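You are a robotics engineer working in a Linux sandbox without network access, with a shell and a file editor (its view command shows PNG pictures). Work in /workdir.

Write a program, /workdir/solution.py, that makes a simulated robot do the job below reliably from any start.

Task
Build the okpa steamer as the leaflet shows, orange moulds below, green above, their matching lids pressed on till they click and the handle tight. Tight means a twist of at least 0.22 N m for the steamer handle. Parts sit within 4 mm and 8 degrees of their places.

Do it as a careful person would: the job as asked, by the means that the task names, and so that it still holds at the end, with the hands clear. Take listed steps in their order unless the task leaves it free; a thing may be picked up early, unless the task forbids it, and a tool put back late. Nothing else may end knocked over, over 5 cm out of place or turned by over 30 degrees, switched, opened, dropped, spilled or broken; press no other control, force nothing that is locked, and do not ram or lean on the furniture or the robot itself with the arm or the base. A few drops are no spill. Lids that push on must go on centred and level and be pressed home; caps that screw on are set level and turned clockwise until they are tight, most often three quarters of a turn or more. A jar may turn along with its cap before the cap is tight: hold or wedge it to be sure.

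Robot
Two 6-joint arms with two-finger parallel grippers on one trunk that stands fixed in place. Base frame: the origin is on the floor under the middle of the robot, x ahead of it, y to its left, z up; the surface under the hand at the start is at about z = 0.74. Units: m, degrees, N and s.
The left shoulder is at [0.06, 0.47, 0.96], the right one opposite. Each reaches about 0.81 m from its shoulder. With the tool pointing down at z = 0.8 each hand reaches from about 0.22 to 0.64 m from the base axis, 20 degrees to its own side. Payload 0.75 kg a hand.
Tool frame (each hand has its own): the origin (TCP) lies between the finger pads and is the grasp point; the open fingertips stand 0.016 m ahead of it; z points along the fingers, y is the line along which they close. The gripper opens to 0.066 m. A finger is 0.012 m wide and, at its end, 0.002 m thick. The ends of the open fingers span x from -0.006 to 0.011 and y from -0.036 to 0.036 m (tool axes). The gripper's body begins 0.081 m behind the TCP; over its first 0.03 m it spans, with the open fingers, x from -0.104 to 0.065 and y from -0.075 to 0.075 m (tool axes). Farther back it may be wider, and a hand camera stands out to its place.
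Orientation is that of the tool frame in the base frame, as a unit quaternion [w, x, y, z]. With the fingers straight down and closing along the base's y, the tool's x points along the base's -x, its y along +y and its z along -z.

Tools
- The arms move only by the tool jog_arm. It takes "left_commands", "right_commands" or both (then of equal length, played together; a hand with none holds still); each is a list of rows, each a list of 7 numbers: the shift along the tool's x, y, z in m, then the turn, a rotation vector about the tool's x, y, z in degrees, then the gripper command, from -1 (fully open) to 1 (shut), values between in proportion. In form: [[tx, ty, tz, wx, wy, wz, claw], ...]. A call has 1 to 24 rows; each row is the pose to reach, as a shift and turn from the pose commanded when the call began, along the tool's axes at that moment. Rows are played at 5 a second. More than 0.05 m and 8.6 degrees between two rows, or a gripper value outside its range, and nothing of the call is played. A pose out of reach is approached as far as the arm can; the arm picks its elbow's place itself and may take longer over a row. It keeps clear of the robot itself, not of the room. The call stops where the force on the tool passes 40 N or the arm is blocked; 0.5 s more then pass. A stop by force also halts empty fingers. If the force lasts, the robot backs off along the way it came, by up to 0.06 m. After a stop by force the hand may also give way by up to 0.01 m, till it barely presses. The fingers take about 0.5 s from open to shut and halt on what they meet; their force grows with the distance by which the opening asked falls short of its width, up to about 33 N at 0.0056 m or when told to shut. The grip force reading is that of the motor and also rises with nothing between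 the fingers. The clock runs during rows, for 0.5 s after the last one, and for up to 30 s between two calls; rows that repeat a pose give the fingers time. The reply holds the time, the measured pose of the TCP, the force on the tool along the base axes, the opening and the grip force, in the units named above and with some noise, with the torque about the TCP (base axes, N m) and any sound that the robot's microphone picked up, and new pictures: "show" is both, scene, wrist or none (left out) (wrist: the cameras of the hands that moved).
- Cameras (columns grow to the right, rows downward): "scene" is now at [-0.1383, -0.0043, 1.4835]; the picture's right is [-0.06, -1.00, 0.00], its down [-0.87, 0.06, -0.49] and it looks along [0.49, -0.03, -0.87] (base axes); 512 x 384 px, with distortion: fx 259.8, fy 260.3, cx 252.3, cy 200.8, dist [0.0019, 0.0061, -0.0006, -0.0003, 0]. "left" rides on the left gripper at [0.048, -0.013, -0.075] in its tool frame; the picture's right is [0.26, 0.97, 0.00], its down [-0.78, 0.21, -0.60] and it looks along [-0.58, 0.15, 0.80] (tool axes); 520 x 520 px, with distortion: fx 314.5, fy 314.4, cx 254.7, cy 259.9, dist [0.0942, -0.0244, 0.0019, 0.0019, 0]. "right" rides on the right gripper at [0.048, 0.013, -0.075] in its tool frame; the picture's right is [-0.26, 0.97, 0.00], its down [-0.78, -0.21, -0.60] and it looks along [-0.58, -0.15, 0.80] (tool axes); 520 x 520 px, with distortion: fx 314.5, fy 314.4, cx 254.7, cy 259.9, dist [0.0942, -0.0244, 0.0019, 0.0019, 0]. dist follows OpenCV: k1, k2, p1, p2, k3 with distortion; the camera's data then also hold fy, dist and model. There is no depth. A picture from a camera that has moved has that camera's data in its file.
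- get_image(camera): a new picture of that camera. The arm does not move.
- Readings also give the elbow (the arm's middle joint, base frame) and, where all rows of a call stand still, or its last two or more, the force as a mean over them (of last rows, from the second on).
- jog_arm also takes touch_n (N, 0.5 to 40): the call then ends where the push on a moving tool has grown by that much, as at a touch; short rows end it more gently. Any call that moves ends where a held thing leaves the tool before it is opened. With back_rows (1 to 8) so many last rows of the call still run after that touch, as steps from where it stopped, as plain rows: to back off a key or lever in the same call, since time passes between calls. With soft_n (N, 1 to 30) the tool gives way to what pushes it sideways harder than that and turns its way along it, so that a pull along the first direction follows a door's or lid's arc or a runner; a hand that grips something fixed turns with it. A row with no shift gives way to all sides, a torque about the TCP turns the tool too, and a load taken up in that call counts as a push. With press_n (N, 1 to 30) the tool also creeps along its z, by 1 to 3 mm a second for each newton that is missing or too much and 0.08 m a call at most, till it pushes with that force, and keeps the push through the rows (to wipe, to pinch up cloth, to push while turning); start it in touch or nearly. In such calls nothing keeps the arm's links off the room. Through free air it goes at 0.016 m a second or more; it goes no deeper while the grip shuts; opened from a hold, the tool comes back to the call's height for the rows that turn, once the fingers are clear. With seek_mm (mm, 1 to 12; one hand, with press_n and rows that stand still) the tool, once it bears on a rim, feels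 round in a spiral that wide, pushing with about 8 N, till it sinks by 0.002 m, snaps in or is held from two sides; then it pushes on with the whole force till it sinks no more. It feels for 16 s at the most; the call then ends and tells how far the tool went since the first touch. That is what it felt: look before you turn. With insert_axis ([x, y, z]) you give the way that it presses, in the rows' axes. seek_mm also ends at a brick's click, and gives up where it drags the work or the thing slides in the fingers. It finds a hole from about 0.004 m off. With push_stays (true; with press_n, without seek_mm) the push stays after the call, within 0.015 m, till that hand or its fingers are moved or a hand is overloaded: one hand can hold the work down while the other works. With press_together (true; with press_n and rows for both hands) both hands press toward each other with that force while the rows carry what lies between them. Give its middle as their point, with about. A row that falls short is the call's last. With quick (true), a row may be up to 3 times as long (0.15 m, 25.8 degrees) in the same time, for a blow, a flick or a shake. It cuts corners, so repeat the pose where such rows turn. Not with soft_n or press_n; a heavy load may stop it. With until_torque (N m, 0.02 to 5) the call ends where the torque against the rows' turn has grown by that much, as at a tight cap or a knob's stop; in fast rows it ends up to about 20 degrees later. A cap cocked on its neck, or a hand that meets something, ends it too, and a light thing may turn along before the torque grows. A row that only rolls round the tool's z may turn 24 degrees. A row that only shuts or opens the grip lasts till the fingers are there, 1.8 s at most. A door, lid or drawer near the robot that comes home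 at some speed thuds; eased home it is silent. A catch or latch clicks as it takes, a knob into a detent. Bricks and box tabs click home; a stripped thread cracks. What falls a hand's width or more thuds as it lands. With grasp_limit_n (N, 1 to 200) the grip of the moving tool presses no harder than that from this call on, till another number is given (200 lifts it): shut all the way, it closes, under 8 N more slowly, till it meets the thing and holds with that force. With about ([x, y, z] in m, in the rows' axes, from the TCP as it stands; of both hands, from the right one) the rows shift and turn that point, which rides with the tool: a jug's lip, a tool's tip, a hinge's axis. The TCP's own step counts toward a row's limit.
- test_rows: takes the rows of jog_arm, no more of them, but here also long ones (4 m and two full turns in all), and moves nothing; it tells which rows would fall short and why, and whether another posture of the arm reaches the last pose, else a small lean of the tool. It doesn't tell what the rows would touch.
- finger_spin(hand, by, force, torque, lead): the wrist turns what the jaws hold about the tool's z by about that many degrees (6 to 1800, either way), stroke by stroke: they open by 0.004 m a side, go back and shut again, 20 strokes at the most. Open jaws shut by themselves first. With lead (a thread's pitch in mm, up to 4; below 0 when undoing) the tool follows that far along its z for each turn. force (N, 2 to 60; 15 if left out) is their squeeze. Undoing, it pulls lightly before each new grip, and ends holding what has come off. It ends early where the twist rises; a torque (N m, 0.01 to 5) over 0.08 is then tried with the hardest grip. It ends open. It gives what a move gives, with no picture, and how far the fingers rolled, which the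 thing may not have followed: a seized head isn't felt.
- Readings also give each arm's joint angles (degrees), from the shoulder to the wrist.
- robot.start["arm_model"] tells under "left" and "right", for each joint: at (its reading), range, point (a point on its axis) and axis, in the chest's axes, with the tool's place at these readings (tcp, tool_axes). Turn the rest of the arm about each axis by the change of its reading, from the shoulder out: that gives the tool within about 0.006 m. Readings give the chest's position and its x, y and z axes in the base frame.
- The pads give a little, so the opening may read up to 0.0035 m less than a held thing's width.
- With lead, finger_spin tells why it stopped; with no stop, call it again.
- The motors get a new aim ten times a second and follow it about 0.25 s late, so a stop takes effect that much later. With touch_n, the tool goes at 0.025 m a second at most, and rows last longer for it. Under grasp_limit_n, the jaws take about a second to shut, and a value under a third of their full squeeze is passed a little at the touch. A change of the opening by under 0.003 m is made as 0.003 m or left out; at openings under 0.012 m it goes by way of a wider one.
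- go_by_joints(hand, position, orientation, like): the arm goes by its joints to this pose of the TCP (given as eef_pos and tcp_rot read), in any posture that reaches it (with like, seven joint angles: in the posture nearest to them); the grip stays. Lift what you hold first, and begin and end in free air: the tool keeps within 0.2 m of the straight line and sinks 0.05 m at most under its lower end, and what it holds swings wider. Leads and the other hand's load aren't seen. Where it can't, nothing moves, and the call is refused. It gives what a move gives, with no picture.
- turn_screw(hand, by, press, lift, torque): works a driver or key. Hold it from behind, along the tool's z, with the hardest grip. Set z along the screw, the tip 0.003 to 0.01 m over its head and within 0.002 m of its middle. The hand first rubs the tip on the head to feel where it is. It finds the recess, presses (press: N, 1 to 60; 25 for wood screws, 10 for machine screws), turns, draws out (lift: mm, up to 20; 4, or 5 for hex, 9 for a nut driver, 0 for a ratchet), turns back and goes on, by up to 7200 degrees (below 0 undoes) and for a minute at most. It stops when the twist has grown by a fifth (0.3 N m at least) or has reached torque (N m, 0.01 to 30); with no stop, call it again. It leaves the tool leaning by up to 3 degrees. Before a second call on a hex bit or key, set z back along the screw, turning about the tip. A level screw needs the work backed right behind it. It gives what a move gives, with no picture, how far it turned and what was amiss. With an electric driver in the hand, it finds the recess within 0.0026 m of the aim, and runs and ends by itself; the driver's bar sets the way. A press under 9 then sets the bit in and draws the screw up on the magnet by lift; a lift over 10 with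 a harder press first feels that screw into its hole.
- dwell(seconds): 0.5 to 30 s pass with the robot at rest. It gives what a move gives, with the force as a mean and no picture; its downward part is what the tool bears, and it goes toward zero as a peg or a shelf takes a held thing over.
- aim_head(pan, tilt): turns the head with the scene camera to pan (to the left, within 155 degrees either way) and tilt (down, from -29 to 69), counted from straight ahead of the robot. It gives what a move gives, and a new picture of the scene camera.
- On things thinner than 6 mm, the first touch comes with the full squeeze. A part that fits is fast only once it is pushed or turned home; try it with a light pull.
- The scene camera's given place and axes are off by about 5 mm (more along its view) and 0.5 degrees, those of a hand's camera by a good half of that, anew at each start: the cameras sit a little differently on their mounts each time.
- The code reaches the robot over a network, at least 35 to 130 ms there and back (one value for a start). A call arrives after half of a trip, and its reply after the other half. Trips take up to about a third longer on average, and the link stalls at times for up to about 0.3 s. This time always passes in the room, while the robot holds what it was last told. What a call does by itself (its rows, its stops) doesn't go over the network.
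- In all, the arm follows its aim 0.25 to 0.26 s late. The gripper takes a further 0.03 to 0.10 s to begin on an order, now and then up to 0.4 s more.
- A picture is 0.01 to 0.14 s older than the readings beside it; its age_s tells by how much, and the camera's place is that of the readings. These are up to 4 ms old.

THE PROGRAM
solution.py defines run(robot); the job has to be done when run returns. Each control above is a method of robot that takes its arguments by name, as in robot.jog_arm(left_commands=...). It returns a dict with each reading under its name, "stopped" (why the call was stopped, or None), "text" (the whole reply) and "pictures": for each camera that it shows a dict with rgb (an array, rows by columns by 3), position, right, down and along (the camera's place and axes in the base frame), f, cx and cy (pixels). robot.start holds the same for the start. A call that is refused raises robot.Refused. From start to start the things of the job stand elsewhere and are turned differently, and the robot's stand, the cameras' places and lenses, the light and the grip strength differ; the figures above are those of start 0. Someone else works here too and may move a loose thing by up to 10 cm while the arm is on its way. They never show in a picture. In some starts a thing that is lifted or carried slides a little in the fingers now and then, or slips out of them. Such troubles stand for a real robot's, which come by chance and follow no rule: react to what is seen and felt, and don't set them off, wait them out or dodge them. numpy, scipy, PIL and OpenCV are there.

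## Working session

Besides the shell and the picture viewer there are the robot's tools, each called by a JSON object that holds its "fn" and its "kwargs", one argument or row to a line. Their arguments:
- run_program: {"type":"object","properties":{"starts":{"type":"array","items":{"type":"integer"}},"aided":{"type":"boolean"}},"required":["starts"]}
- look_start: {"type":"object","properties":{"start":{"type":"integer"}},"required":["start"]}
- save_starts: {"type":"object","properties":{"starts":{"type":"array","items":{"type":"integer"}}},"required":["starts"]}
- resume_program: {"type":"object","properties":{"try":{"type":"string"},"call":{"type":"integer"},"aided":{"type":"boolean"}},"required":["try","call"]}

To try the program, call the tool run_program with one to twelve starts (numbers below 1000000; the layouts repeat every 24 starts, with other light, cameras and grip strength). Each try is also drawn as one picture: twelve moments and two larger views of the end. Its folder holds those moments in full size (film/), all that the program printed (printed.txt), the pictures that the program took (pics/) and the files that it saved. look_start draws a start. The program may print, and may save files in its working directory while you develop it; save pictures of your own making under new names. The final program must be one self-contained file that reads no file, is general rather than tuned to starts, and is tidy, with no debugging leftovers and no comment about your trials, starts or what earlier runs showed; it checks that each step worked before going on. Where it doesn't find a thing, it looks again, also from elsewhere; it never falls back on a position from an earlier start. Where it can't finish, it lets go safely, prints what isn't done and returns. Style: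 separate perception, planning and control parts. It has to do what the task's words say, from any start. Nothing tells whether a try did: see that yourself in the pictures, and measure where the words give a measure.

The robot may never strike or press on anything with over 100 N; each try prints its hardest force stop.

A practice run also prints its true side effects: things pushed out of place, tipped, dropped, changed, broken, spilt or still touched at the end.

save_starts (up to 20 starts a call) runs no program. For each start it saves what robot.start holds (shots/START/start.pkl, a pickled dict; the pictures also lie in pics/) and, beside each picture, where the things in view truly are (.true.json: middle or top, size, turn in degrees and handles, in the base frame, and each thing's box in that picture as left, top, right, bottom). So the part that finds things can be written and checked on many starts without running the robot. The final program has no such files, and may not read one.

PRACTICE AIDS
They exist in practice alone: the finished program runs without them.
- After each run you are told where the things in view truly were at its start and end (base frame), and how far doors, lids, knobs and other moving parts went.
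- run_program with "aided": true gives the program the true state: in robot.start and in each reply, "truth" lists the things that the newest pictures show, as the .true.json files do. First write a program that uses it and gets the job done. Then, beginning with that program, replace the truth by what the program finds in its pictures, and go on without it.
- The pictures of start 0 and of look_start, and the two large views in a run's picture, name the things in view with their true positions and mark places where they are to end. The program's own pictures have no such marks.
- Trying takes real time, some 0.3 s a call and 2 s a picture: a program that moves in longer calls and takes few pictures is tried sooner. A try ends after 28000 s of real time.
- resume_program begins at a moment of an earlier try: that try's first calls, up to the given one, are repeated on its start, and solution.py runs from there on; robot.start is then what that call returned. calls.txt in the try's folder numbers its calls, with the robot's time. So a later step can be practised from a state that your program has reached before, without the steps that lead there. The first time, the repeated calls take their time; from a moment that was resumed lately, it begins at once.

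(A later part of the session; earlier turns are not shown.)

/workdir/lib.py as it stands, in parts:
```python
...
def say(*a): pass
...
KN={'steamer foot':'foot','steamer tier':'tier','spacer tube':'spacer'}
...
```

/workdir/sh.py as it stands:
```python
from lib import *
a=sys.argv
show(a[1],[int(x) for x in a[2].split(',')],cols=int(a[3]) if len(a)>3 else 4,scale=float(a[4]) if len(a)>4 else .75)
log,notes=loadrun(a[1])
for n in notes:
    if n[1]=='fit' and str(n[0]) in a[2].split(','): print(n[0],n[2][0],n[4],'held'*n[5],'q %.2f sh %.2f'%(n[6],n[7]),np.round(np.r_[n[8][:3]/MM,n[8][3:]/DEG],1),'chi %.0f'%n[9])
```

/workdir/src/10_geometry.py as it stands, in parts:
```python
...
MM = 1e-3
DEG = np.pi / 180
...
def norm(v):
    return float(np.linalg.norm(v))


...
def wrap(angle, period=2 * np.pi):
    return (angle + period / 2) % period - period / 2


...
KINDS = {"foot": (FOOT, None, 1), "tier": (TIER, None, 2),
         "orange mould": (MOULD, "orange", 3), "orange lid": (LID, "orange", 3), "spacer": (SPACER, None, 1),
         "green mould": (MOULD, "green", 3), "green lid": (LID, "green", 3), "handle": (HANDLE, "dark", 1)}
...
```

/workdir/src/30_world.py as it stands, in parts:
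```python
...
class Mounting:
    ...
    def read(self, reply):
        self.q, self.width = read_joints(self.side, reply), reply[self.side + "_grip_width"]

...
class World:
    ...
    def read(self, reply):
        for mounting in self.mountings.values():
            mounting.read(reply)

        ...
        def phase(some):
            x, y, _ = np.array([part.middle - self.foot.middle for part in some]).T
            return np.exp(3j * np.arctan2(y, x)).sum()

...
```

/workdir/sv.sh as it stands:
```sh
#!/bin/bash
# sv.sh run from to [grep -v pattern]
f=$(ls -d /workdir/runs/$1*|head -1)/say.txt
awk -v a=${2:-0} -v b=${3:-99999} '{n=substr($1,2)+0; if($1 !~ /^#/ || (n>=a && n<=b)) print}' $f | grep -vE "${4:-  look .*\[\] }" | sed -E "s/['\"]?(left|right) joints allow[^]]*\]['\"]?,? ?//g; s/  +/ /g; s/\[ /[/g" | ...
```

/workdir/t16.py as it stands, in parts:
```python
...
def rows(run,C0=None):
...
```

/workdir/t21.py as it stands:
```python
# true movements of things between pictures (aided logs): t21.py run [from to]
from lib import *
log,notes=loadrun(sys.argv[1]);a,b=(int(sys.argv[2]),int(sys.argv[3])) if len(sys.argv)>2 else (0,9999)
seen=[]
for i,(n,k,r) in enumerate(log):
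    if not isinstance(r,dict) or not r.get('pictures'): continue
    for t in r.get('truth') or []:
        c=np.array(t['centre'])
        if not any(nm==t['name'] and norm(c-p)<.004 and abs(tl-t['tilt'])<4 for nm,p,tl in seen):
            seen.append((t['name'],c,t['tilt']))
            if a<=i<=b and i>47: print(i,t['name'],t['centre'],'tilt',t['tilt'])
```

View /workdir/tmp/a.png

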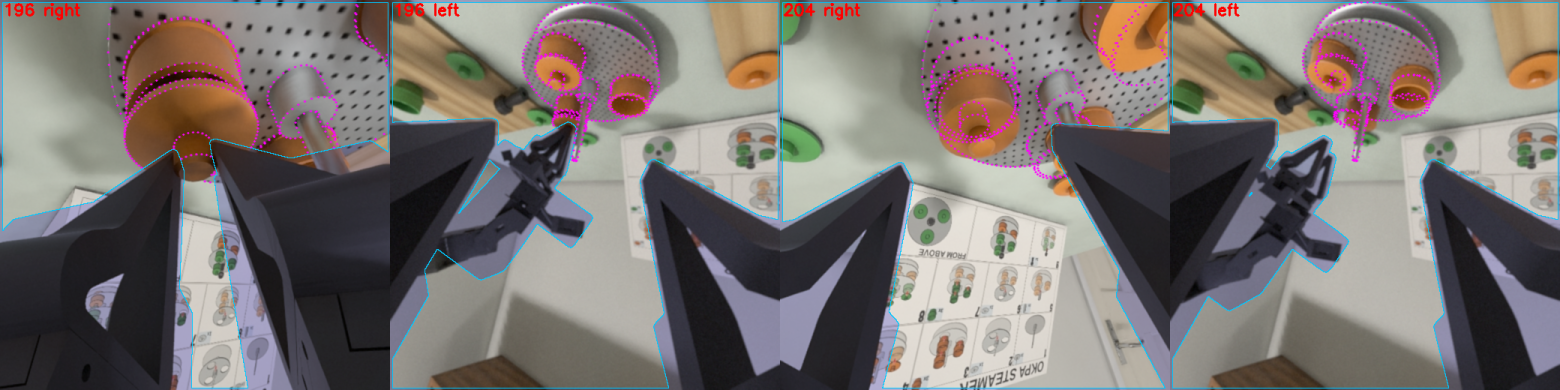

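```bash
cd /workdir; export OMP_NUM_THREADS=1 OPENBLAS_NUM_THREADS=1; W=130 ./sv.sh 022_start213 385 400; python t21.py 022_start213 370 400; python sh.py 022_start213 409,413 4 .75 | cut -c1-100; cat runs/02[23]_start*/say.txt | grep " look " | sed 's/.*\] \[(/(/; s/\] [0-9]*$//' | grep -v "^#" | sort | uniq -c | sort -rn | head -30
```

```text
#385 grip change [-0.5 0.1 -0.4 -0. 0.2 0. ] 0.8892183655076672
#389 hover [-1.9 -0.4 30.1 -0.5 0.1 -0. ]
#391 entry [-0.7 -0.8 8.8 -0.2 0.3 0. ] [-0.6 -0.8 8.7 -0.2 0.2 -0. ]
#392 down [0.3 -0.2 1. 0. 0. 0. ]
#393 pushed 8 [0.8 -1.4 -2.1 -0.1 0. -0. ] [-0.7, -0.8, 10.9] 0.0162 []
#394 pushed 8 [1.3 -2.2 -4.1 -0.2 0.1 -0. ] [-2.7, -3.7, 16.3] 0.0162 []
#395 pushed 3 [1.2 -2.3 -5.1 0. 0.2 0. ] [-2.4, -2.3, 18.6] 0.0165 ['heard: snap']
#399 look ['l', 'r'] [('green mould', 0), ('green mould', 0)] 11
#399 released [9.2 4.1 -0. 0.1 -0. 0. ] 0.7877323968035109
#399 ===== green lid right 0.4
377 green mould [0.547, 0.025, 0.854] tilt 0
385 green lid [0.557, -0.174, 0.797] tilt 0
389 green lid [0.533, -0.078, 0.914] tilt 0
391 green lid [0.534, -0.078, 0.893] tilt 0
399 green mould [0.45, -0.026, 0.854] tilt 0
399 green mould [0.544, -0.072, 0.854] tilt 0
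399 green mould [0.536, 0.031, 0.854] tilt 0
399 green lid [0.544, -0.072, 0.884] tilt 0
409 l foot  q 0.91 sh 0.30 [-0.  -0.1  0.5 -0.   0.  -0. ] chi 0
409 l tier  q 0.86 sh 0.51 [-0.  -0.1 -0.4  0.2  0.   0.7] chi 1
409 l tier  q 0.86 sh 0.34 [ 1.  -0.9 -0.7 -0.6 -0.5  0.3] chi 1
409 l orange mould  q 0.63 sh 0.73 [-0.9  1.2  1.9 -1.2 -0.7 -0. ] chi 3
409 l orange mould  q 0.68 sh 0.40 [-1.8  1.5  0.7  1.   1.   0. ] chi 1
409 l orange lid  q 0.69 sh 0.78 [-0.8  0.8  0.3  0.6 -0.1 -0. ] chi 1
409 l orange lid  q 0.65 sh 0.37 [ 7.9 -4.2 -5.2 -2.9 -1.3  0. ] chi 2
409 l green mould  q 0.78 sh 0.87 [-7.5  3.9  0.3  0.3  0.1  0. ] chi 17
409 l green lid  q 0.82 sh 0.44 [ 6.5 -0.7 -3.  -0.  -0.5  0. ] chi 9
409 l green lid held q 0.83 sh 0.80 [ 0.4 -0.5 -0.3  0.1 -0.2  0. ] chi 0
409 r tier  q 0.65 sh 0.21 [-0.5 -0.   0.1  0.4 -0.2  0.9] chi 2
409 r green mould  q 0.65 sh 0.38 [ 5.   2.7  0.8  0.7 -1.6  0. ] chi 25
409 r green lid  q 0.84 sh 0.74 [ 2.1  0.2 -1.3 -0.1 -0.4  0. ] chi 2
409 r green lid held q 0.85 sh 0.67 [-0.1  0.   0.1  0.1  0.2 -0. ] chi 0
413 l foot  q 0.88 sh 0.29 [ 1.  -0.9 -1.2  0.3  0.3  0. ] chi 0
413 l tier  q 0.81 sh 0.46 [ 0.  -0.3 -0.   0.3 -0.  -0.8] chi 1
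413 l tier  q 0.87 sh 0.34 [ 0.9 -0.8 -0.3 -0.3 -0.4  0.6] chi 1
413 l orange mould  q 0.64 sh 0.73 [-0.8  1.1  1.9 -1.  -0.7 -0. ] chi 2
413 l orange mould  q 0.67 sh 0.40 [-1.9  1.6 -0.9  1.8  2.4  0. ] chi 3
413 l orange lid  q 0.69 sh 0.78 [-0.4  0.5  0.4  0.3 -0.4 -0. ] chi 0
413 l orange lid  q 0.68 sh 0.37 [ 2.2 -1.4 -1.  -2.5 -0.8  0. ] chi 1
413 l green mould  q 0.78 sh 0.79 [-6.   2.8  0.7  0.1  0.2 -0. ] chi 10
413 l green lid  q 0.82 sh 0.62 [ 4.5 -1.9 -1.7 -0.1 -0.5  0. ] chi 2
413 l green lid held q 0.84 sh 0.73 [ 0.3 -0.   0.1  0.4 -0.2  0. ] chi 0
413 r green mould  q 0.66 sh 0.33 [ 4.3  1.3 -1.8  0.3 -0.8 -0. ] chi 11
413 r green lid  q 0.90 sh 0.38 [ 1.2 -0.2 -1.2 -0.3  0.5 -0. ] chi 1
413 r green lid held q 0.76 sh 0.67 [-0.1 -0.1  0.1 -0.   0.1 -0. ] chi 0
    126 ('orange lid', 0)
     51 ('orange mould', 0)
     42 ('green mould', 0)
      8 ('handle', 0)
      3 ('orange lid', 0), ('green lid', 0)
      2 ('spacer', 0)
      2 ('green lid', 0)
      1 ('tier', 0)
      1 ('orange mould', 0), ('orange mould', 0), ('orange lid', 0), ('orange lid', 0)
      1 ('orange mould', 0), ('orange lid', 0), ('orange mould', 0)
      1 ('orange mould', 0), ('orange lid', 0), ('orange lid', 0)
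      1 ('orange mould', 0), ('orange lid', 0), ('green lid', 0), ('green lid', 0)
      1 ('orange mould', 0), ('orange lid', 0)
      1 ('orange mould', 0), ('green mould', 0)
      1 ('orange mould', 0), ('green lid', 0)
      1 ('orange lid', 0), ('orange lid', 0), ('orange mould', 0)
      1 ('green mould', 0), ('orange lid', 0)
      1 ('green mould', 0), ('green mould', 0)
```

View /workdir/tmp/a.png

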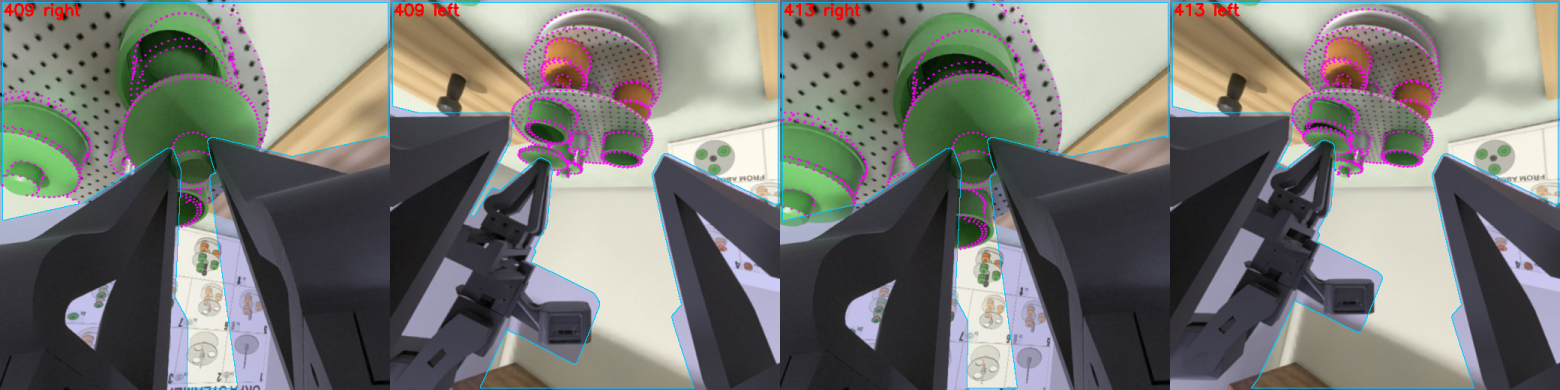

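```bash
cd /workdir; export OMP_NUM_THREADS=1 OPENBLAS_NUM_THREADS=1; cat > t29.py <<'E'
# true twist between tiers and worst mould offset at: alignment start, handle start, first stroke, last 3 looks
from lib import *
import re
for pre in sys.argv[1:]:
  for d in sorted(glob.glob(f'runs/{pre}*')):
    log,notes=pickle.load(open(d+'/log.pkl','rb'));S=open(d+'/say.txt').read().split('\n')
    num=lambda l:int(l.split()[0][1:])
    tw=[l for l in S if ' twist ' in l];st=[num(l) for l in S if 'twists' in l]
    def twist(i):
        for j in range(i,0,-1):
            T=log[j][2].get('truth') if isinstance(log[j][2],dict) and log[j][2].get('pictures') else None
            if not T: continue
            c=[t['centre'] for t in T if t['name']=='steamer tier']
            g=np.array([t['centre'] for t in T if t['name']=='green mould']);o=np.array([t['centre'] for t in T if t['name']=='orange mould'])
            if len(c)==2 and len(g)>1 and len(o):
                ph=lambda g: np.exp(3j*np.arctan2(*(g-c[0])[:,1::-1].T)).sum()
                y=sorted([(t['centre'][2],t['yaw']) for t in T if t['name']=='steamer tier'])
                return '%.1f/%d/%.1f'%(np.angle(ph(g)/ph(o))/3/DEG,wrap(y[1][1]-y[0][1],120),np.linalg.norm((g[:,None]-o)[...,:2],axis=2).min(axis=0).clip(0,.05).max()/MM)
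    print(d[5:],[round(float(l.split()[2]),1) for l in tw],[twist(i) for i in (num(tw[0]),num(tw[-1]),st[0],st[len(st)//2],st[-3],st[-1])])
E
python t29.py 022 023
```

```text
022_start194 [3.4, 1.0] ['3.2/3/4.5', '0.6/0/3.2', '0.2/0/2.0', '0.5/0/2.2', '0.5/0/1.4', '-0.2/-1/1.0']
022_start196 [4.2, 1.0] ['-4.1/-5/5.4', '0.5/0/1.4', '0.8/1/1.4', '1.8/1/2.2', '1.6/1/2.2', '2.0/2/3.6']
022_start199 [6.5, 0.9] ['6.6/7/8.0', '-0.8/-1/2.0', '-0.8/-1/2.0', '-0.8/-1/1.4', '-0.4/0/2.2', '-0.5/0/2.2']
022_start200 [2.4, 0.7] ['2.2/3/3.6', '0.5/2/2.2', '1.0/2/2.0', '0.8/2/1.0', '1.5/2/1.4', '2.1/1/2.2']
022_start202 [2.9, 0.4] ['-2.2/-3/4.0', '0.2/0/1.4', '0.4/1/1.4', '0.1/1/1.4', '0.1/0/1.4', '-0.1/0/1.4']
022_start203 [4.8, 0.8] ['5.4/5/6.1', '1.5/0/2.2', '1.7/0/2.0', '0.5/0/1.4', '-0.8/0/1.4', '-1.0/-1/2.0']
022_start204 [9.4, 0.2] ['-9.4/-10/11.2', '0.4/0/2.2', '0.4/0/2.2', '1.3/0/2.2', '1.8/1/2.8', '1.6/1/2.8']
022_start211 [2.1, 0.6] ['1.8/2/2.2', '0.2/0/1.4', '0.3/0/1.0', '0.4/0/1.4', '0.0/0/1.0', '0.2/0/2.0']
022_start212 [0.2] ['-0.7/-1/2.0', '-0.7/-1/2.0', '-1.0/-1/2.2', '-0.0/-1/1.4', '-0.4/-1/1.4', '-0.7/-1/1.4']
022_start213 [8.6, 0.1] ['8.9/9/10.2', '0.4/0/1.4', '-0.2/0/1.4', '0.2/1/1.0', '0.5/0/1.0', '0.8/0/1.0']
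022_start214 [0.9] ['-0.3/-1/1.0', '-0.3/-1/1.0', '-0.6/-1/2.0', '-0.4/-1/1.4', '-0.9/-1/2.0', '-0.8/-1/1.4']
022_start215 [2.9, 0.9] ['-2.7/-2/4.1', '-1.1/0/2.0', '-0.9/0/2.0', '-0.6/0/1.4', '7.2/1/50.0', '5.7/1/50.0']
023_start216 [8.9, 0.6] ['8.9/9/10.4', '0.8/1/2.2', '0.8/1/3.2', '0.9/1/2.2', '1.3/1/2.0', '-0.3/-1/1.0']
023_start217 [0.8] ['0.5/0/2.2', '0.5/0/2.2', '0.5/0/2.2', '0.7/0/1.4', '0.9/1/1.4', '0.5/0/1.4']
023_start219 [2.5, 0.8] ['-2.3/-3/3.2', '1.0/0/1.4', '0.4/1/1.4', '0.6/1/1.4', '0.7/1/1.4', '0.2/1/1.0']
023_start221 [1.5, 1.5, 0.7] ['1.4/2/2.2', '0.9/2/2.2', '0.4/1/1.0', '0.8/1/2.0', '0.8/1/2.0', '0.8/1/2.0']
023_start222 [5.5, 0.9] ['-5.5/-6/6.1', '0.6/1/2.2', '0.6/1/2.2', '0.2/0/2.2', '-0.1/0/2.2', '-0.1/0/1.4']
023_start225 [2.0, 1.3, 0.1] ['-1.9/-3/3.2', '-0.0/0/1.0', '0.3/0/1.4', '-0.8/0/2.0', '2.8/2/8.5', '2.4/2/8.6']
023_start229 [4.2, 0.2] ['4.1/4/5.8', '-0.5/-1/1.4', '-0.6/-1/1.4', '-0.0/-1/1.4', '-0.3/-1/1.0', '-0.4/-1/1.0']
023_start230 [10.4, 0.7] ['-9.5/-9/12.1', '2.1/2/3.2', '1.6/2/2.2', '2.4/2/3.2', '2.9/3/5.0', '2.7/3/4.2']
023_start231 [8.1, 0.2] ['-7.9/-8/9.4', '-0.1/0/1.4', '-0.1/-1/1.4', '0.0/-1/1.4', '-0.3/0/1.4', '-1.4/-1/2.2']
023_start232 [8.1, 0.3] ['8.1/8/8.9', '-0.4/-1/1.4', '-0.4/0/1.0', '-0.1/-1/1.0', '-0.1/-1/1.4', '-1.2/-2/2.0']
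023_start233 [2.6, 0.6] ['1.5/2/2.2', '-1.2/-1/2.2', '-1.2/-1/2.2', '-0.8/-1/2.2', '-1.2/-1/2.8', '-1.4/-1/2.2']
023_start234 [2.9, 0.8] ['-3.2/-3/3.6', '-1.0/-1/2.0', '-0.6/-1/2.0', '-0.8/-1/2.0', '0.2/-1/1.4', '-0.7/-1/1.4']
```

```bash
cd /workdir; export OMP_NUM_THREADS=1 OPENBLAS_NUM_THREADS=1; cat > tmp/q.py <<'E'
import sys; sys.path.insert(0,'/workdir')
from lib import *
log,notes=pickle.load(open('runs/023_start225/log.pkl','rb'))
for i,(n,k,r) in enumerate(log):
    if i>480 and isinstance(r,dict) and r.get('pictures'):
        T=r['truth'];c=np.array([t['centre'] for t in T if t['name']=='steamer tier'][0])
        print(i,[(t['name'][7],int(round(np.arctan2(*(t['centre']-c)[1::-1])/DEG)),int(round(norm((t['centre']-c)[:2])/MM)),t['centre'][2],t['tilt']) for t in T if t['name'] in('orange mould',)])
E
python tmp/q.py | tail -32; tail -12 runs/023_start225/say.txt | cut -c1-150
```

```text
493 [('m', 67, 60, 0.779, 0), ('m', -172, 61, 0.779, 0), ('m', -53, 59, 0.779, 0)]
501 [('m', 68, 59, 0.779, 0), ('m', -173, 61, 0.779, 0), ('m', -53, 59, 0.779, 0)]
507 [('m', 68, 59, 0.779, 0), ('m', -173, 61, 0.779, 0), ('m', -53, 59, 0.779, 0)]
527 [('m', 68, 59, 0.779, 0), ('m', -173, 61, 0.779, 0), ('m', -53, 59, 0.779, 0)]
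539 [('m', 69, 60, 0.779, 0), ('m', -173, 61, 0.779, 0), ('m', -53, 59, 0.779, 0)]
551 [('m', 68, 61, 0.779, 0), ('m', -173, 60, 0.779, 0), ('m', -53, 59, 0.779, 0)]
563 [('m', 68, 61, 0.779, 0), ('m', -173, 60, 0.779, 0), ('m', -53, 59, 0.779, 0)]
575 [('m', 69, 60, 0.779, 0), ('m', -173, 61, 0.779, 0), ('m', -53, 59, 0.779, 0)]
587 [('m', 69, 60, 0.779, 0), ('m', -173, 61, 0.779, 0), ('m', -53, 59, 0.779, 0)]
599 [('m', 68, 61, 0.779, 0), ('m', -173, 60, 0.779, 0), ('m', -53, 59, 0.779, 0)]
611 [('m', 69, 61, 0.779, 0), ('m', -174, 61, 0.779, 0), ('m', -53, 59, 0.779, 0)]
623 [('m', 68, 61, 0.779, 0), ('m', -173, 60, 0.779, 0), ('m', -53, 59, 0.779, 0)]
635 [('m', 68, 61, 0.779, 0), ('m', -173, 60, 0.779, 0), ('m', -53, 59, 0.779, 0)]
648 [('m', 68, 61, 0.779, 0), ('m', -172, 61, 0.779, 0), ('m', -53, 59, 0.779, 0)]
660 [('m', 68, 61, 0.779, 0), ('m', -172, 61, 0.779, 0), ('m', -53, 59, 0.779, 0)]
672 [('m', 68, 61, 0.779, 0), ('m', -172, 61, 0.779, 0), ('m', -53, 59, 0.779, 0)]
684 [('m', 68, 61, 0.779, 0), ('m', -173, 60, 0.779, 0), ('m', -53, 59, 0.779, 0)]
696 [('m', 68, 61, 0.779, 0), ('m', -172, 61, 0.779, 0), ('m', -53, 59, 0.779, 0)]
708 [('m', 68, 61, 0.779, 0), ('m', -172, 61, 0.779, 0), ('m', -53, 59, 0.779, 0)]
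720 [('m', 67, 61, 0.779, 0), ('m', -173, 60, 0.779, 0), ('m', -56, 53, 0.793, 31)]
732 [('m', 67, 61, 0.779, 0), ('m', -173, 60, 0.779, 0), ('m', -56, 53, 0.793, 31)]
744 [('m', 66, 60, 0.779, 0), ('m', -173, 62, 0.779, 0), ('m', -56, 54, 0.793, 31)]
756 [('m', 66, 60, 0.779, 0), ('m', -173, 62, 0.779, 0), ('m', -56, 54, 0.793, 31)]
768 [('m', 67, 60, 0.779, 0), ('m', -173, 61, 0.779, 0), ('m', -56, 54, 0.793, 31)]
780 [('m', 67, 60, 0.779, 0), ('m', -173, 61, 0.779, 0), ('m', -56, 53, 0.793, 31)]
792 [('m', 66, 60, 0.779, 0), ('m', -173, 60, 0.779, 0), ('m', -56, 54, 0.793, 31)]
804 [('m', 66, 60, 0.779, 0), ('m', -173, 60, 0.779, 0), ('m', -56, 54, 0.793, 31)]
811 [('m', 57, 60, 0.779, 0), ('m', 176, 61, 0.779, 0), ('m', -65, 53, 0.793, 31)]
815 [('m', 57, 60, 0.779, 0), ('m', 176, 61, 0.779, 0), ('m', -65, 53, 0.793, 31)]
818 [('m', 57, 60, 0.779, 0), ('m', 176, 61, 0.779, 0), ('m', -65, 53, 0.793, 31)]
820 [('m', 57, 60, 0.779, 0), ('m', 176, 61, 0.779, 0), ('m', -65, 53, 0.793, 31)]
823 [('m', 57, 60, 0.779, 0), ('m', 176, 61, 0.779, 0), ('m', -65, 53, 0.793, 31)]
#792   look ['r', 'l'] [] 12
#793 twists [ 3  3  1  2  6 10  9] gap -1.1 3
#804   look ['r', 'l'] [] 12
#805 twists [ 2  1 -1  3  8 13 19] gap -1.3 3
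#811   look ['r', 'l'] [('green mould', 0), ('orange lid', 0)] 11
#812 twists [22 42] gap -1.3 3
#823 inspect orange mould [0.62, 0.69, 0.68, 0.63, 0.63, 0.61, 0.69, 0.6] 235 220
#823 inspect orange mould [] 65 26
#823 inspect orange mould [0.69, 0.63] 52 49
#823 inspect green mould [0.6, 0.78, 0.65, 0.82, 0.72, 0.71, 0.81, 0.75] 199 199
#823 inspect green mould [0.67, 0.81, 0.71, 0.88, 0.8, 0.6, 0.75] 222 222
#823 inspect green mould [0.64, 0.75, 0.67, 0.73, 0.63, 0.71, 0.6, 0.77] 303 301
```

```bash
cd /workdir; export OMP_NUM_THREADS=1 OPENBLAS_NUM_THREADS=1; cat > t30.py <<'E'
# sudden changes of seated moulds relative to their tier
from lib import *
tot={}
for pre in sys.argv[1:]:
  for d in sorted(glob.glob(f'runs/{pre}*')):
    if not os.path.exists(d+'/log.pkl'): continue
    log,notes=pickle.load(open(d+'/log.pkl','rb'));S=open(d+'/say.txt').read().split('\n')
    num=lambda l:int(l.split()[0][1:])
    ph=[(num(l),' '.join(l.split()[2:4]) if '=====' in l else 'TIGHT' if ' stroke' in l else 'align') for l in S if l.startswith('#') and ('=====' in l or ' stroke' in l or ' twist ' in l)]
    last={};out=[]
    for i,(n,k,r) in enumerate(log):
        if not(isinstance(r,dict) and r.get('pictures') and r.get('truth')): continue
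        T=r['truth'];phase=([p for j,p in ph if j<i] or ['-'])[-1]
        for col,z in(('orange',.786),('green',.861)):
            tier=[t for t in T if t['name']=='steamer tier' and abs(t['centre'][2]-z)<.003]
            if not tier: continue
            c=np.array(tier[0]['centre']);y=tier[0]['yaw']
            for t in T:
                v=np.array(t['centre'])-c
                if t['name']==col+' mould' and 0.045<norm(v[:2])<.07 and v[2]<.012:
                    h=int(round((np.arctan2(v[1],v[0])/DEG-y-90)/120))%3;rel=t['yaw']-y
                    o=last.get((col,h));last[col,h]=(rel,i,r['time_s'],t['tilt'],phase)
                    if o and o[3]<3:
                        dy=wrap(rel-o[0],360)
                        if abs(dy)>8 or t['tilt']>3: out.append('%s%d #%d-%d %s dy%d t%d'%(col[0],h,o[1],i,phase.replace(' left','').replace(' right',''),dy,t['tilt']))
    print(d[5:],out)
E
python t30.py 019 020 022 023 | cut -c1-330
```

```text
019_start168 ['o0 #180-188 orange lid dy40 t0', 'o1 #204-216 orange lid dy29 t0', 'o0 #258-266 orange lid dy16 t0', 'g0 #395-403 green lid dy-46 t0', 'g1 #395-403 green lid dy15 t0']
019_start169 []
019_start170 ['o1 #163-171 orange lid dy-11 t0']
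019_start171 ['o0 #188-196 orange lid dy-11 t0', 'g1 #342-350 green mould dy-10 t0', 'g1 #389-397 green lid dy21 t0', 'g2 #389-397 green lid dy-12 t0', 'g0 #414-421 green lid dy9 t0', 'g2 #414-421 green lid dy23 t0']
019_start172 ['o2 #206-215 orange lid dy-16 t0']
019_start173 ['o1 #266-274 orange lid dy9 t0', 'o0 #266-274 orange lid dy16 t0', 'o1 #288-296 orange lid dy19 t0', 'o0 #288-296 orange lid dy-18 t0', 'o2 #288-296 orange lid dy14 t0', 'o2 #312-320 orange lid dy9 t0', 'g0 #549-557 green lid dy33 t0']
019_start174 ['o0 #183-191 orange lid dy22 t0', 'o1 #183-191 orange lid dy-12 t0', 'o2 #211-219 orange lid dy-16 t0', 'o1 #211-219 orange lid dy13 t0', 'g2 #390-398 green lid dy-12 t0', 'g1 #411-420 green lid dy9 t0']
019_start175 ['o0 #177-184 orange lid dy-43 t0']
019_start176 ['o2 #192-200 orange lid dy13 t0', 'o2 #216-224 orange lid dy-9 t0']
019_start177 ['o1 #187-195 orange lid dy-12 t0', 'g1 #427-439 green lid dy12 t1', 'g1 #473-485 green lid dy-19 t1', 'g0 #473-485 green lid dy-12 t1']
019_start178 ['o0 #184-191 orange lid dy-11 t0', 'o1 #184-191 orange lid dy-9 t0', 'o2 #207-215 orange lid dy9 t0', 'o0 #207-215 orange lid dy35 t0', 'g2 #409-417 green lid dy30 t0', 'g1 #409-417 green lid dy-16 t0']
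019_start179 ['o0 #189-196 orange lid dy-12 t0', 'o2 #189-196 orange lid dy-12 t0', 'o0 #208-216 orange lid dy-28 t0', 'o2 #208-216 orange lid dy-16 t0', 'o1 #208-216 orange lid dy17 t0', 'g0 #386-393 green lid dy-15 t0', 'g1 #415-425 green lid dy9 t0']
020_start180 ['o1 #286-293 orange lid dy26 t0']
020_start181 ['o1 #161-169 orange lid dy13 t0', 'g0 #348-356 green mould dy9 t0', 'g2 #372-380 green lid dy-9 t1']
020_start182 ['o0 #174-182 orange lid dy11 t0', 'o1 #199-206 orange lid dy11 t0', 'o2 #199-206 orange lid dy-11 t0', 'o0 #199-206 orange lid dy-38 t0', 'g0 #331-339 green mould dy-14 t0']
020_start183 ['o2 #187-195 orange lid dy-44 t0', 'o2 #256-264 then orange dy-23 t0', 'g1 #452-461 green lid dy22 t0']
020_start184 ['o2 #157-165 orange lid dy16 t0', 'o0 #157-165 orange lid dy-24 t0', 'o1 #178-186 orange lid dy-25 t0', 'o2 #203-212 orange lid dy-10 t0', 'g1 #365-373 green lid dy12 t0', 'g0 #365-373 green lid dy-15 t0', 'g1 #409-417 green lid dy10 t0', 'g2 #409-417 green lid dy-36 t0']
020_start185 ['o1 #173-181 orange lid dy9 t0', 'o2 #198-206 orange lid dy13 t0', 'o2 #224-233 orange lid dy-27 t0']
020_start186 ['o0 #207-215 orange lid dy20 t0', 'g2 #435-443 green lid dy11 t0']
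020_start187 ['o2 #240-248 orange lid dy-14 t0', 'g0 #426-434 green lid dy11 t0', 'g2 #474-486 align dy12 t0']
020_start188 ['o0 #162-170 orange lid dy-12 t0', 'o0 #186-194 orange lid dy-15 t0', 'o2 #186-194 orange lid dy9 t0', 'o1 #186-194 orange lid dy-9 t0', 'g1 #362-370 green lid dy-12 t0']
020_start189 ['o0 #121-145 orange mould dy24 t0', 'o2 #187-195 orange lid dy10 t0', 'o2 #257-265 then orange dy-10 t0', 'g1 #397-405 green mould dy-9 t0', 'g1 #471-479 green lid dy13 t0']
020_start190 ['o1 #184-194 orange lid dy10 t0', 'o0 #234-242 orange lid dy-11 t0', 'o1 #234-242 orange lid dy20 t0']
020_start191 ['g1 #457-465 green lid dy-15 t0']
022_start194 ['o0 #187-195 orange lid dy10 t0', 'o2 #187-195 orange lid dy11 t0', 'g1 #385-393 green lid dy-10 t0', 'g0 #410-418 green lid dy-13 t0']
022_start196 []
022_start199 ['o2 #205-212 orange lid dy-10 t0', 'o1 #205-212 orange lid dy25 t0']
022_start200 ['o2 #206-214 orange lid dy-17 t0', 'o2 #231-240 orange lid dy-13 t0']
022_start202 ['o0 #187-195 orange lid dy-10 t0', 'o1 #240-251 orange lid dy13 t0', 'g2 #397-405 green lid dy9 t0', 'g2 #421-429 green lid dy-23 t0', 'g2 #462-476 align dy9 t0']
022_start203 ['o1 #195-203 orange lid dy21 t0', 'o2 #195-203 orange lid dy-11 t0', 'o2 #216-224 orange lid dy-12 t0', 'o2 #242-250 orange lid dy13 t0', 'g0 #472-480 then green dy15 t0', 'g2 #472-480 then green dy-26 t0']
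022_start204 ['o2 #202-211 orange lid dy-25 t0', 'g2 #430-437 green lid dy23 t0', 'g2 #450-459 green lid dy-9 t0', 'g1 #450-459 green lid dy12 t0', 'g2 #473-488 align dy-10 t0']
022_start211 ['o1 #196-204 orange lid dy-32 t0', 'o1 #222-229 orange lid dy10 t0', 'o1 #244-252 orange lid dy13 t0', 'g1 #404-412 green lid dy-9 t0', 'g2 #430-438 green lid dy-9 t0', 'g0 #473-485 align dy17 t0']
022_start212 ['o2 #146-154 orange mould dy11 t0', 'g0 #435-442 green lid dy-14 t0']
022_start213 ['o1 #164-171 orange lid dy-18 t0', 'o2 #236-243 then orange dy-10 t0', 'g2 #391-399 green lid dy-12 t0', 'g1 #492-500 green lid dy18 t0', 'g1 #513-527 align dy9 t0']
022_start214 ['o2 #183-191 orange lid dy-16 t0', 'o0 #183-191 orange lid dy-9 t0', 'o1 #205-213 orange lid dy-49 t0', 'g1 #410-420 green lid dy14 t0', 'g1 #463-471 green lid dy11 t0']
022_start215 ['g0 #547-555 green lid dy-14 t0', 'g1 #903-918 TIGHT dy-10 t0']
023_start216 ['o2 #185-193 orange lid dy15 t0', 'o0 #185-193 orange lid dy-9 t0', 'o2 #213-221 orange lid dy45 t0', 'o0 #213-221 orange lid dy-11 t0', 'g1 #361-370 green lid dy17 t1', 'g0 #384-392 green lid dy10 t0']
023_start217 ['g2 #419-427 green lid dy13 t0', 'g2 #446-455 green lid dy-22 t0']
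023_start219 ['o2 #186-194 orange lid dy23 t0', 'o0 #186-194 orange lid dy-10 t0', 'o1 #215-222 orange lid dy-17 t0', 'g2 #376-384 green lid dy-9 t0', 'g0 #426-434 green lid dy-12 t0', 'o0 #646-660 TIGHT dy-39 t0']
023_start221 ['o1 #164-172 orange lid dy-19 t0', 'o0 #164-172 orange lid dy-21 t0', 'o2 #186-194 orange lid dy-46 t0', 'o1 #186-194 orange lid dy-12 t0', 'o1 #213-220 orange lid dy-20 t0', 'o0 #213-220 orange lid dy-18 t0', 'g0 #369-379 green lid dy-24 t0', 'g1 #369-379 green lid dy-21 t0', 'g0 #419-428 green lid dy12 t0']
023_start222 ['o1 #166-174 orange lid dy-21 t0', 'o0 #211-219 orange lid dy9 t0', 'o1 #211-219 orange lid dy10 t0']
023_start225 ['g1 #404-412 green lid dy-11 t0', 'g0 #404-412 green lid dy-10 t0', 'o2 #708-720 TIGHT dy-18 t31']
023_start229 ['o0 #159-166 orange lid dy-11 t0', 'o0 #186-194 orange lid dy22 t0', 'o2 #214-221 orange lid dy-9 t0', 'g0 #411-419 green lid dy-11 t0']
023_start230 ['g2 #412-420 green lid dy-17 t0', 'g0 #412-420 green lid dy-20 t0', 'g2 #432-444 align dy-11 t0', 'g1 #705-719 TIGHT dy9 t0', 'g0 #705-719 TIGHT dy-9 t0']
023_start231 ['o1 #160-167 orange lid dy14 t0', 'o1 #206-213 orange lid dy17 t0', 'g1 #384-392 green lid dy12 t0', 'g1 #404-412 green lid dy-12 t0', 'g2 #423-438 align dy-11 t0']
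023_start232 ['o2 #196-204 orange lid dy11 t0', 'g0 #472-481 green lid dy-9 t0', 'g2 #472-481 green lid dy37 t0', 'g1 #472-481 green lid dy-18 t0', 'g1 #493-509 align dy9 t0']
023_start233 ['o2 #147-155 orange mould dy11 t0', 'g0 #485-494 green lid dy-10 t0']
023_start234 ['o1 #173-180 orange lid dy13 t0', 'o2 #222-229 orange lid dy-17 t0', 'o0 #222-229 orange lid dy10 t0', 'g0 #404-412 green lid dy-28 t0', 'g1 #428-437 green lid dy10 t0', 'g0 #681-693 TIGHT dy-10 t0']
```

```bash
cd /workdir; export OMP_NUM_THREADS=1 OPENBLAS_NUM_THREADS=1; cat > t31.py <<'E'
# per-stroke changes of seated moulds relative to tier, and steamer movement
from lib import *
H={'orange':[],'green':[]};rows=[]
for pre in sys.argv[1:]:
  for d in sorted(glob.glob(f'runs/{pre}*')):
    if not os.path.exists(d+'/log.pkl'): continue
    log,notes=pickle.load(open(d+'/log.pkl','rb'));S=open(d+'/say.txt').read().split('\n')
    num=lambda l:int(l.split()[0][1:])
    s0=[num(l) for l in S if l.startswith('#') and ' stroke' in l]
    if not s0: continue
    last={};pc=None;pi=0
    for i,(n,k,r) in enumerate(log):
        if i<s0[0] or not(isinstance(r,dict) and r.get('pictures') and r.get('truth')): continue
        T=r['truth'];dys=[]
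        for col,z in(('orange',.786),('green',.861)):
            tier=[t for t in T if t['name']=='steamer tier' and abs(t['centre'][2]-z)<.003]
            if not tier: continue
            c=np.array(tier[0]['centre']);y=tier[0]['yaw']
            for t in T:
                v=np.array(t['centre'])-c
                if t['name']==col+' mould' and 0.045<norm(v[:2])<.07 and v[2]<.012:
                    h=int(round((np.arctan2(v[1],v[0])/DEG-y-90)/120))%3;rel=t['yaw']-y
                    o=last.get((col,h));last[col,h]=rel
                    if o is not None: H[col].append(abs(wrap(rel-o,360)));dys.append(int(wrap(rel-o,360)))
        if pc is not None and dys: rows.append((d[5:],pi,i,dys,np.round((c-pc)[:2]/MM).astype(int).tolist()))
        pc=c;pi=i
for c,v in H.items(): print(c,np.bincount(np.clip(v,0,12).astype(int)))
for r in rows:
    if np.abs(r[3]).max()>=5: print(*r)
import collections
by=collections.defaultdict(list)
for r in rows: by[r[0]].append(np.abs(r[3]).mean())
print({k[-3:]:round(float(np.mean(v)),1) for k,v in by.items()})
E
python t31.py 019 020 022 023 | cut -c1-600
```

```text
orange [1952  454    9    5    3    0    3    0    0    0    0    0    2]
green [1872  602    9    7    4    4    0    1    2    2    2]
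019_start168 540 555 [0, 0, -6, 0, 0, 0] [0, 0]
019_start171 556 570 [1, 0, 1, 2, 0, -8] [-1, 1]
019_start174 522 536 [0, 0, -6, 0, 0, 0] [0, 0]
020_start186 701 713 [0, -3, 0, 0, 1, 5] [-1, 1]
022_start204 663 681 [-1, -1, 0, 0, 0, 7] [-3, 2]
022_start204 730 746 [0, 0, 0, 0, 5, 0] [-3, 1]
022_start212 665 681 [0, -1, 6, 1, 0, 0] [-1, 0]
022_start215 903 918 [-2, 1, 1, -10, 1] [-2, 1]
023_start216 774 791 [-1, 0, 0, 0, 0, 5] [0, -1]
023_start219 646 660 [0, -39, 0, 0, -1, 0] [-2, 1]
023_start225 708 720 [0, -3, -18, -1, 1, 1] [0, -1]
023_start230 637 651 [0, 0, 1, 0, 0, 5] [-1, 1]
023_start230 705 719 [0, 0, 0, 9, -1, -9] [0, 0]
023_start231 786 794 [1, 0, 0, 0, 8, 0] [0, 0]
023_start234 681 693 [0, 0, 0, -1, -10, 1] [-1, 0]
{'168': 0.2, '171': 0.4, '173': 0.3, '174': 0.2, '181': 0.3, '182': 0.2, '183': 0.2, '184': 0.2, '185': 0.1, '186': 0.3, '194': 0.3, '196': 0.2, '199': 0.3, '200': 0.2, '202': 0.2, '203': 0.4, '204': 0.3, '211': 0.3, '212': 0.3, '213': 0.3, '214': 0.3, '215': 0.3, '216': 0.3, '217': 0.2, '219': 0.6, '221': 0.3, '222': 0.1, '225': 0.3, '229': 0.2, '230': 0.4, '231': 0.2, '232': 0.2, '233': 0.2, '234': 0.3}
```

```bash
cd /workdir; export OMP_NUM_THREADS=1 OPENBLAS_NUM_THREADS=1; cat > t32.py <<'E'
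# kicks of seated moulds by phase
from lib import *
import collections
N=collections.defaultdict(lambda:[0,0,0,0])
for pre in sys.argv[1:]:
  for d in sorted(glob.glob(f'runs/{pre}*')):
    if not os.path.exists(d+'/log.pkl'): continue
    log,notes=pickle.load(open(d+'/log.pkl','rb'));S=open(d+'/say.txt').read().split('\n')
    num=lambda l:int(l.split()[0][1:])
    ph=[(num(l),' '.join(l.split()[2:]).replace('then ','').split(' left')[0].split(' right')[0] if '=====' in l else 'TIGHT' if ' stroke' in l else 'align') for l in S if l.startswith('#') and ('=====' in l or ' stroke' in l or ' twist ' in l)]
    touch=[num(l) for l in S if l.startswith('#') and any(w in l for w in(' dip ',' down ',' turned ',' twists '))]
    last={}
    for i,(n,k,r) in enumerate(log):
        if not(isinstance(r,dict) and r.get('pictures') and r.get('truth')): continue
        T=r['truth'];phase=([p for j,p in ph if j<i] or ['-'])[-1]
        for col,z in(('orange',.786),('green',.861)):
            tier=[t for t in T if t['name']=='steamer tier' and abs(t['centre'][2]-z)<.003]
            if not tier: continue
            c=np.array(tier[0]['centre']);y=tier[0]['yaw']
            for t in T:
                v=np.array(t['centre'])-c
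                if t['name']==col+' mould' and 0.045<norm(v[:2])<.07 and v[2]<.0:
                    h=int(round((np.arctan2(v[1],v[0])/DEG-y-90)/120))%3;rel=t['yaw']-y
                    o=last.get((col,h));last[col,h]=(rel,i,r['time_s'])
                    if o:
                        key=(col,phase if any(o[1]<j<=i+(phase=='TIGHT') for j in touch) else 'rest');dy=abs(wrap(rel-o[0],360))
                        e=N[key];e[0]+=1;e[1]+=r['time_s']-o[2];e[2]+=dy>=3;e[3]+=dy>=8
for k,v in sorted(N.items()): print(k,np.round(v).astype(int))
E
python t32.py 019 020 022 023
```

```text
('green', 'TIGHT') [ 2229 55217    22     6]
('green', 'align') [  96 2240   31   11]
('green', 'green lid') [ 405 5637  188   70]
('green', 'green mould') [ 130 1705   24    8]
('green', 'handle') [ 114 2322    0    0]
('green', 'rest') [ 4176 45687     0     0]
('orange', 'TIGHT') [ 2151 53527    12     1]
('orange', 'align') [  96 2321    0    0]
('orange', 'green lid') [ 404 5990    0    0]
('orange', 'green mould') [ 393 5203    0    0]
('orange', 'handle') [ 109 2264    0    0]
('orange', 'orange lid') [ 449 5648  240  112]
('orange', 'orange mould') [ 154 1960   13    4]
('orange', 'rest') [ 10467 110627      1      1]
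('orange', 'spacer') [ 144 2133    0    0]
('orange', 'tier') [ 147 1925    0    0]
```

```bash
cd /workdir; export OMP_NUM_THREADS=1 OPENBLAS_NUM_THREADS=1
cat > tmp/q.py <<'E'
import sys; sys.path.insert(0,'/workdir')
from lib import *
seen=set()
for d in sorted(glob.glob('runs/02[23]*'),key=lambda d:int(d.split('start')[1])%24):
    log,notes=pickle.load(open(d+'/log.pkl','rb'));B={};f=None;other={}
    for n,k,r in log:
        if isinstance(r,dict):
            for t in r.get('truth') or []:
                if 'board' in t['name']: B[t['name']]=t
                elif t['name']=='steamer foot' and f is None: f=t['centre']
                elif t['name'] not in KN and t['name'] not in KINDS and 'handle' not in t['name']: other[t['name']]=t['centre']
    print(int(d.split('start')[1])%24,f[:2],'d %.3f'%np.hypot(f[0]-.06,.47-abs(f[1])),[(t['centre'][:2],t['size'][:2],t['yaw']) for t in sorted(B.values(),key=lambda t:t['centre'][1])],other)
E
python tmp/q.py
```

```text
0 [0.456, -0.049] d 0.578 [] {}
1 [0.515, 0.101] d 0.586 [] {}
2 [0.515, 0.01] d 0.647 [] {}
3 [0.509, 0.075] d 0.598 [] {}
4 [0.557, 0.062] d 0.643 [] {}
5 [0.494, 0.027] d 0.620 [] {}
6 [0.469, -0.016] d 0.611 [] {}
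7 [0.507, 0.006] d 0.644 [] {}
8 [0.525, 0.135] d 0.573 [([0.485, -0.185], [0.28, 0.33], -90.0), ([0.492, 0.408], [0.28, 0.33], -88.0)] {'steamer leaflet': [0.83, 0.265, 0.873]}
9 [0.515, 0.01] d 0.647 [] {}
10 [0.512, 0.042] d 0.622 [] {}
11 [0.564, 0.022] d 0.674 [([0.512, -0.279], [0.28, 0.33], -96.0), ([0.485, 0.305], [0.28, 0.33], -90.0)] {'steamer leaflet': [0.829, 0.179, 0.873]}
12 [0.456, 0.057] d 0.572 [] {}
13 [0.495, 0.016] d 0.629 [] {}
14 [0.516, 0.028] d 0.635 [] {}
15 [0.54, -0.036] d 0.647 [] {}
16 [0.502, -0.03] d 0.624 [] {}
17 [0.525, -0.148] d 0.566 [] {}
18 [0.562, 0.086] d 0.632 [] {}
19 [0.531, 0.002] d 0.664 [] {}
20 [0.465, 0.01] d 0.613 [] {}
21 [0.511, -0.022] d 0.636 [([0.485, -0.285], [0.28, 0.33], -90.0), ([0.497, 0.302], [0.28, 0.33], -87.0)] {'steamer leaflet': [0.825, 0.228, 0.873]}
22 [0.472, 0.128] d 0.535 [([0.436, -0.159], [0.28, 0.33], -91.0), ([0.451, 0.405], [0.28, 0.33], -91.0)] {}
23 [0.512, 0.03] d 0.631 [] {}
```

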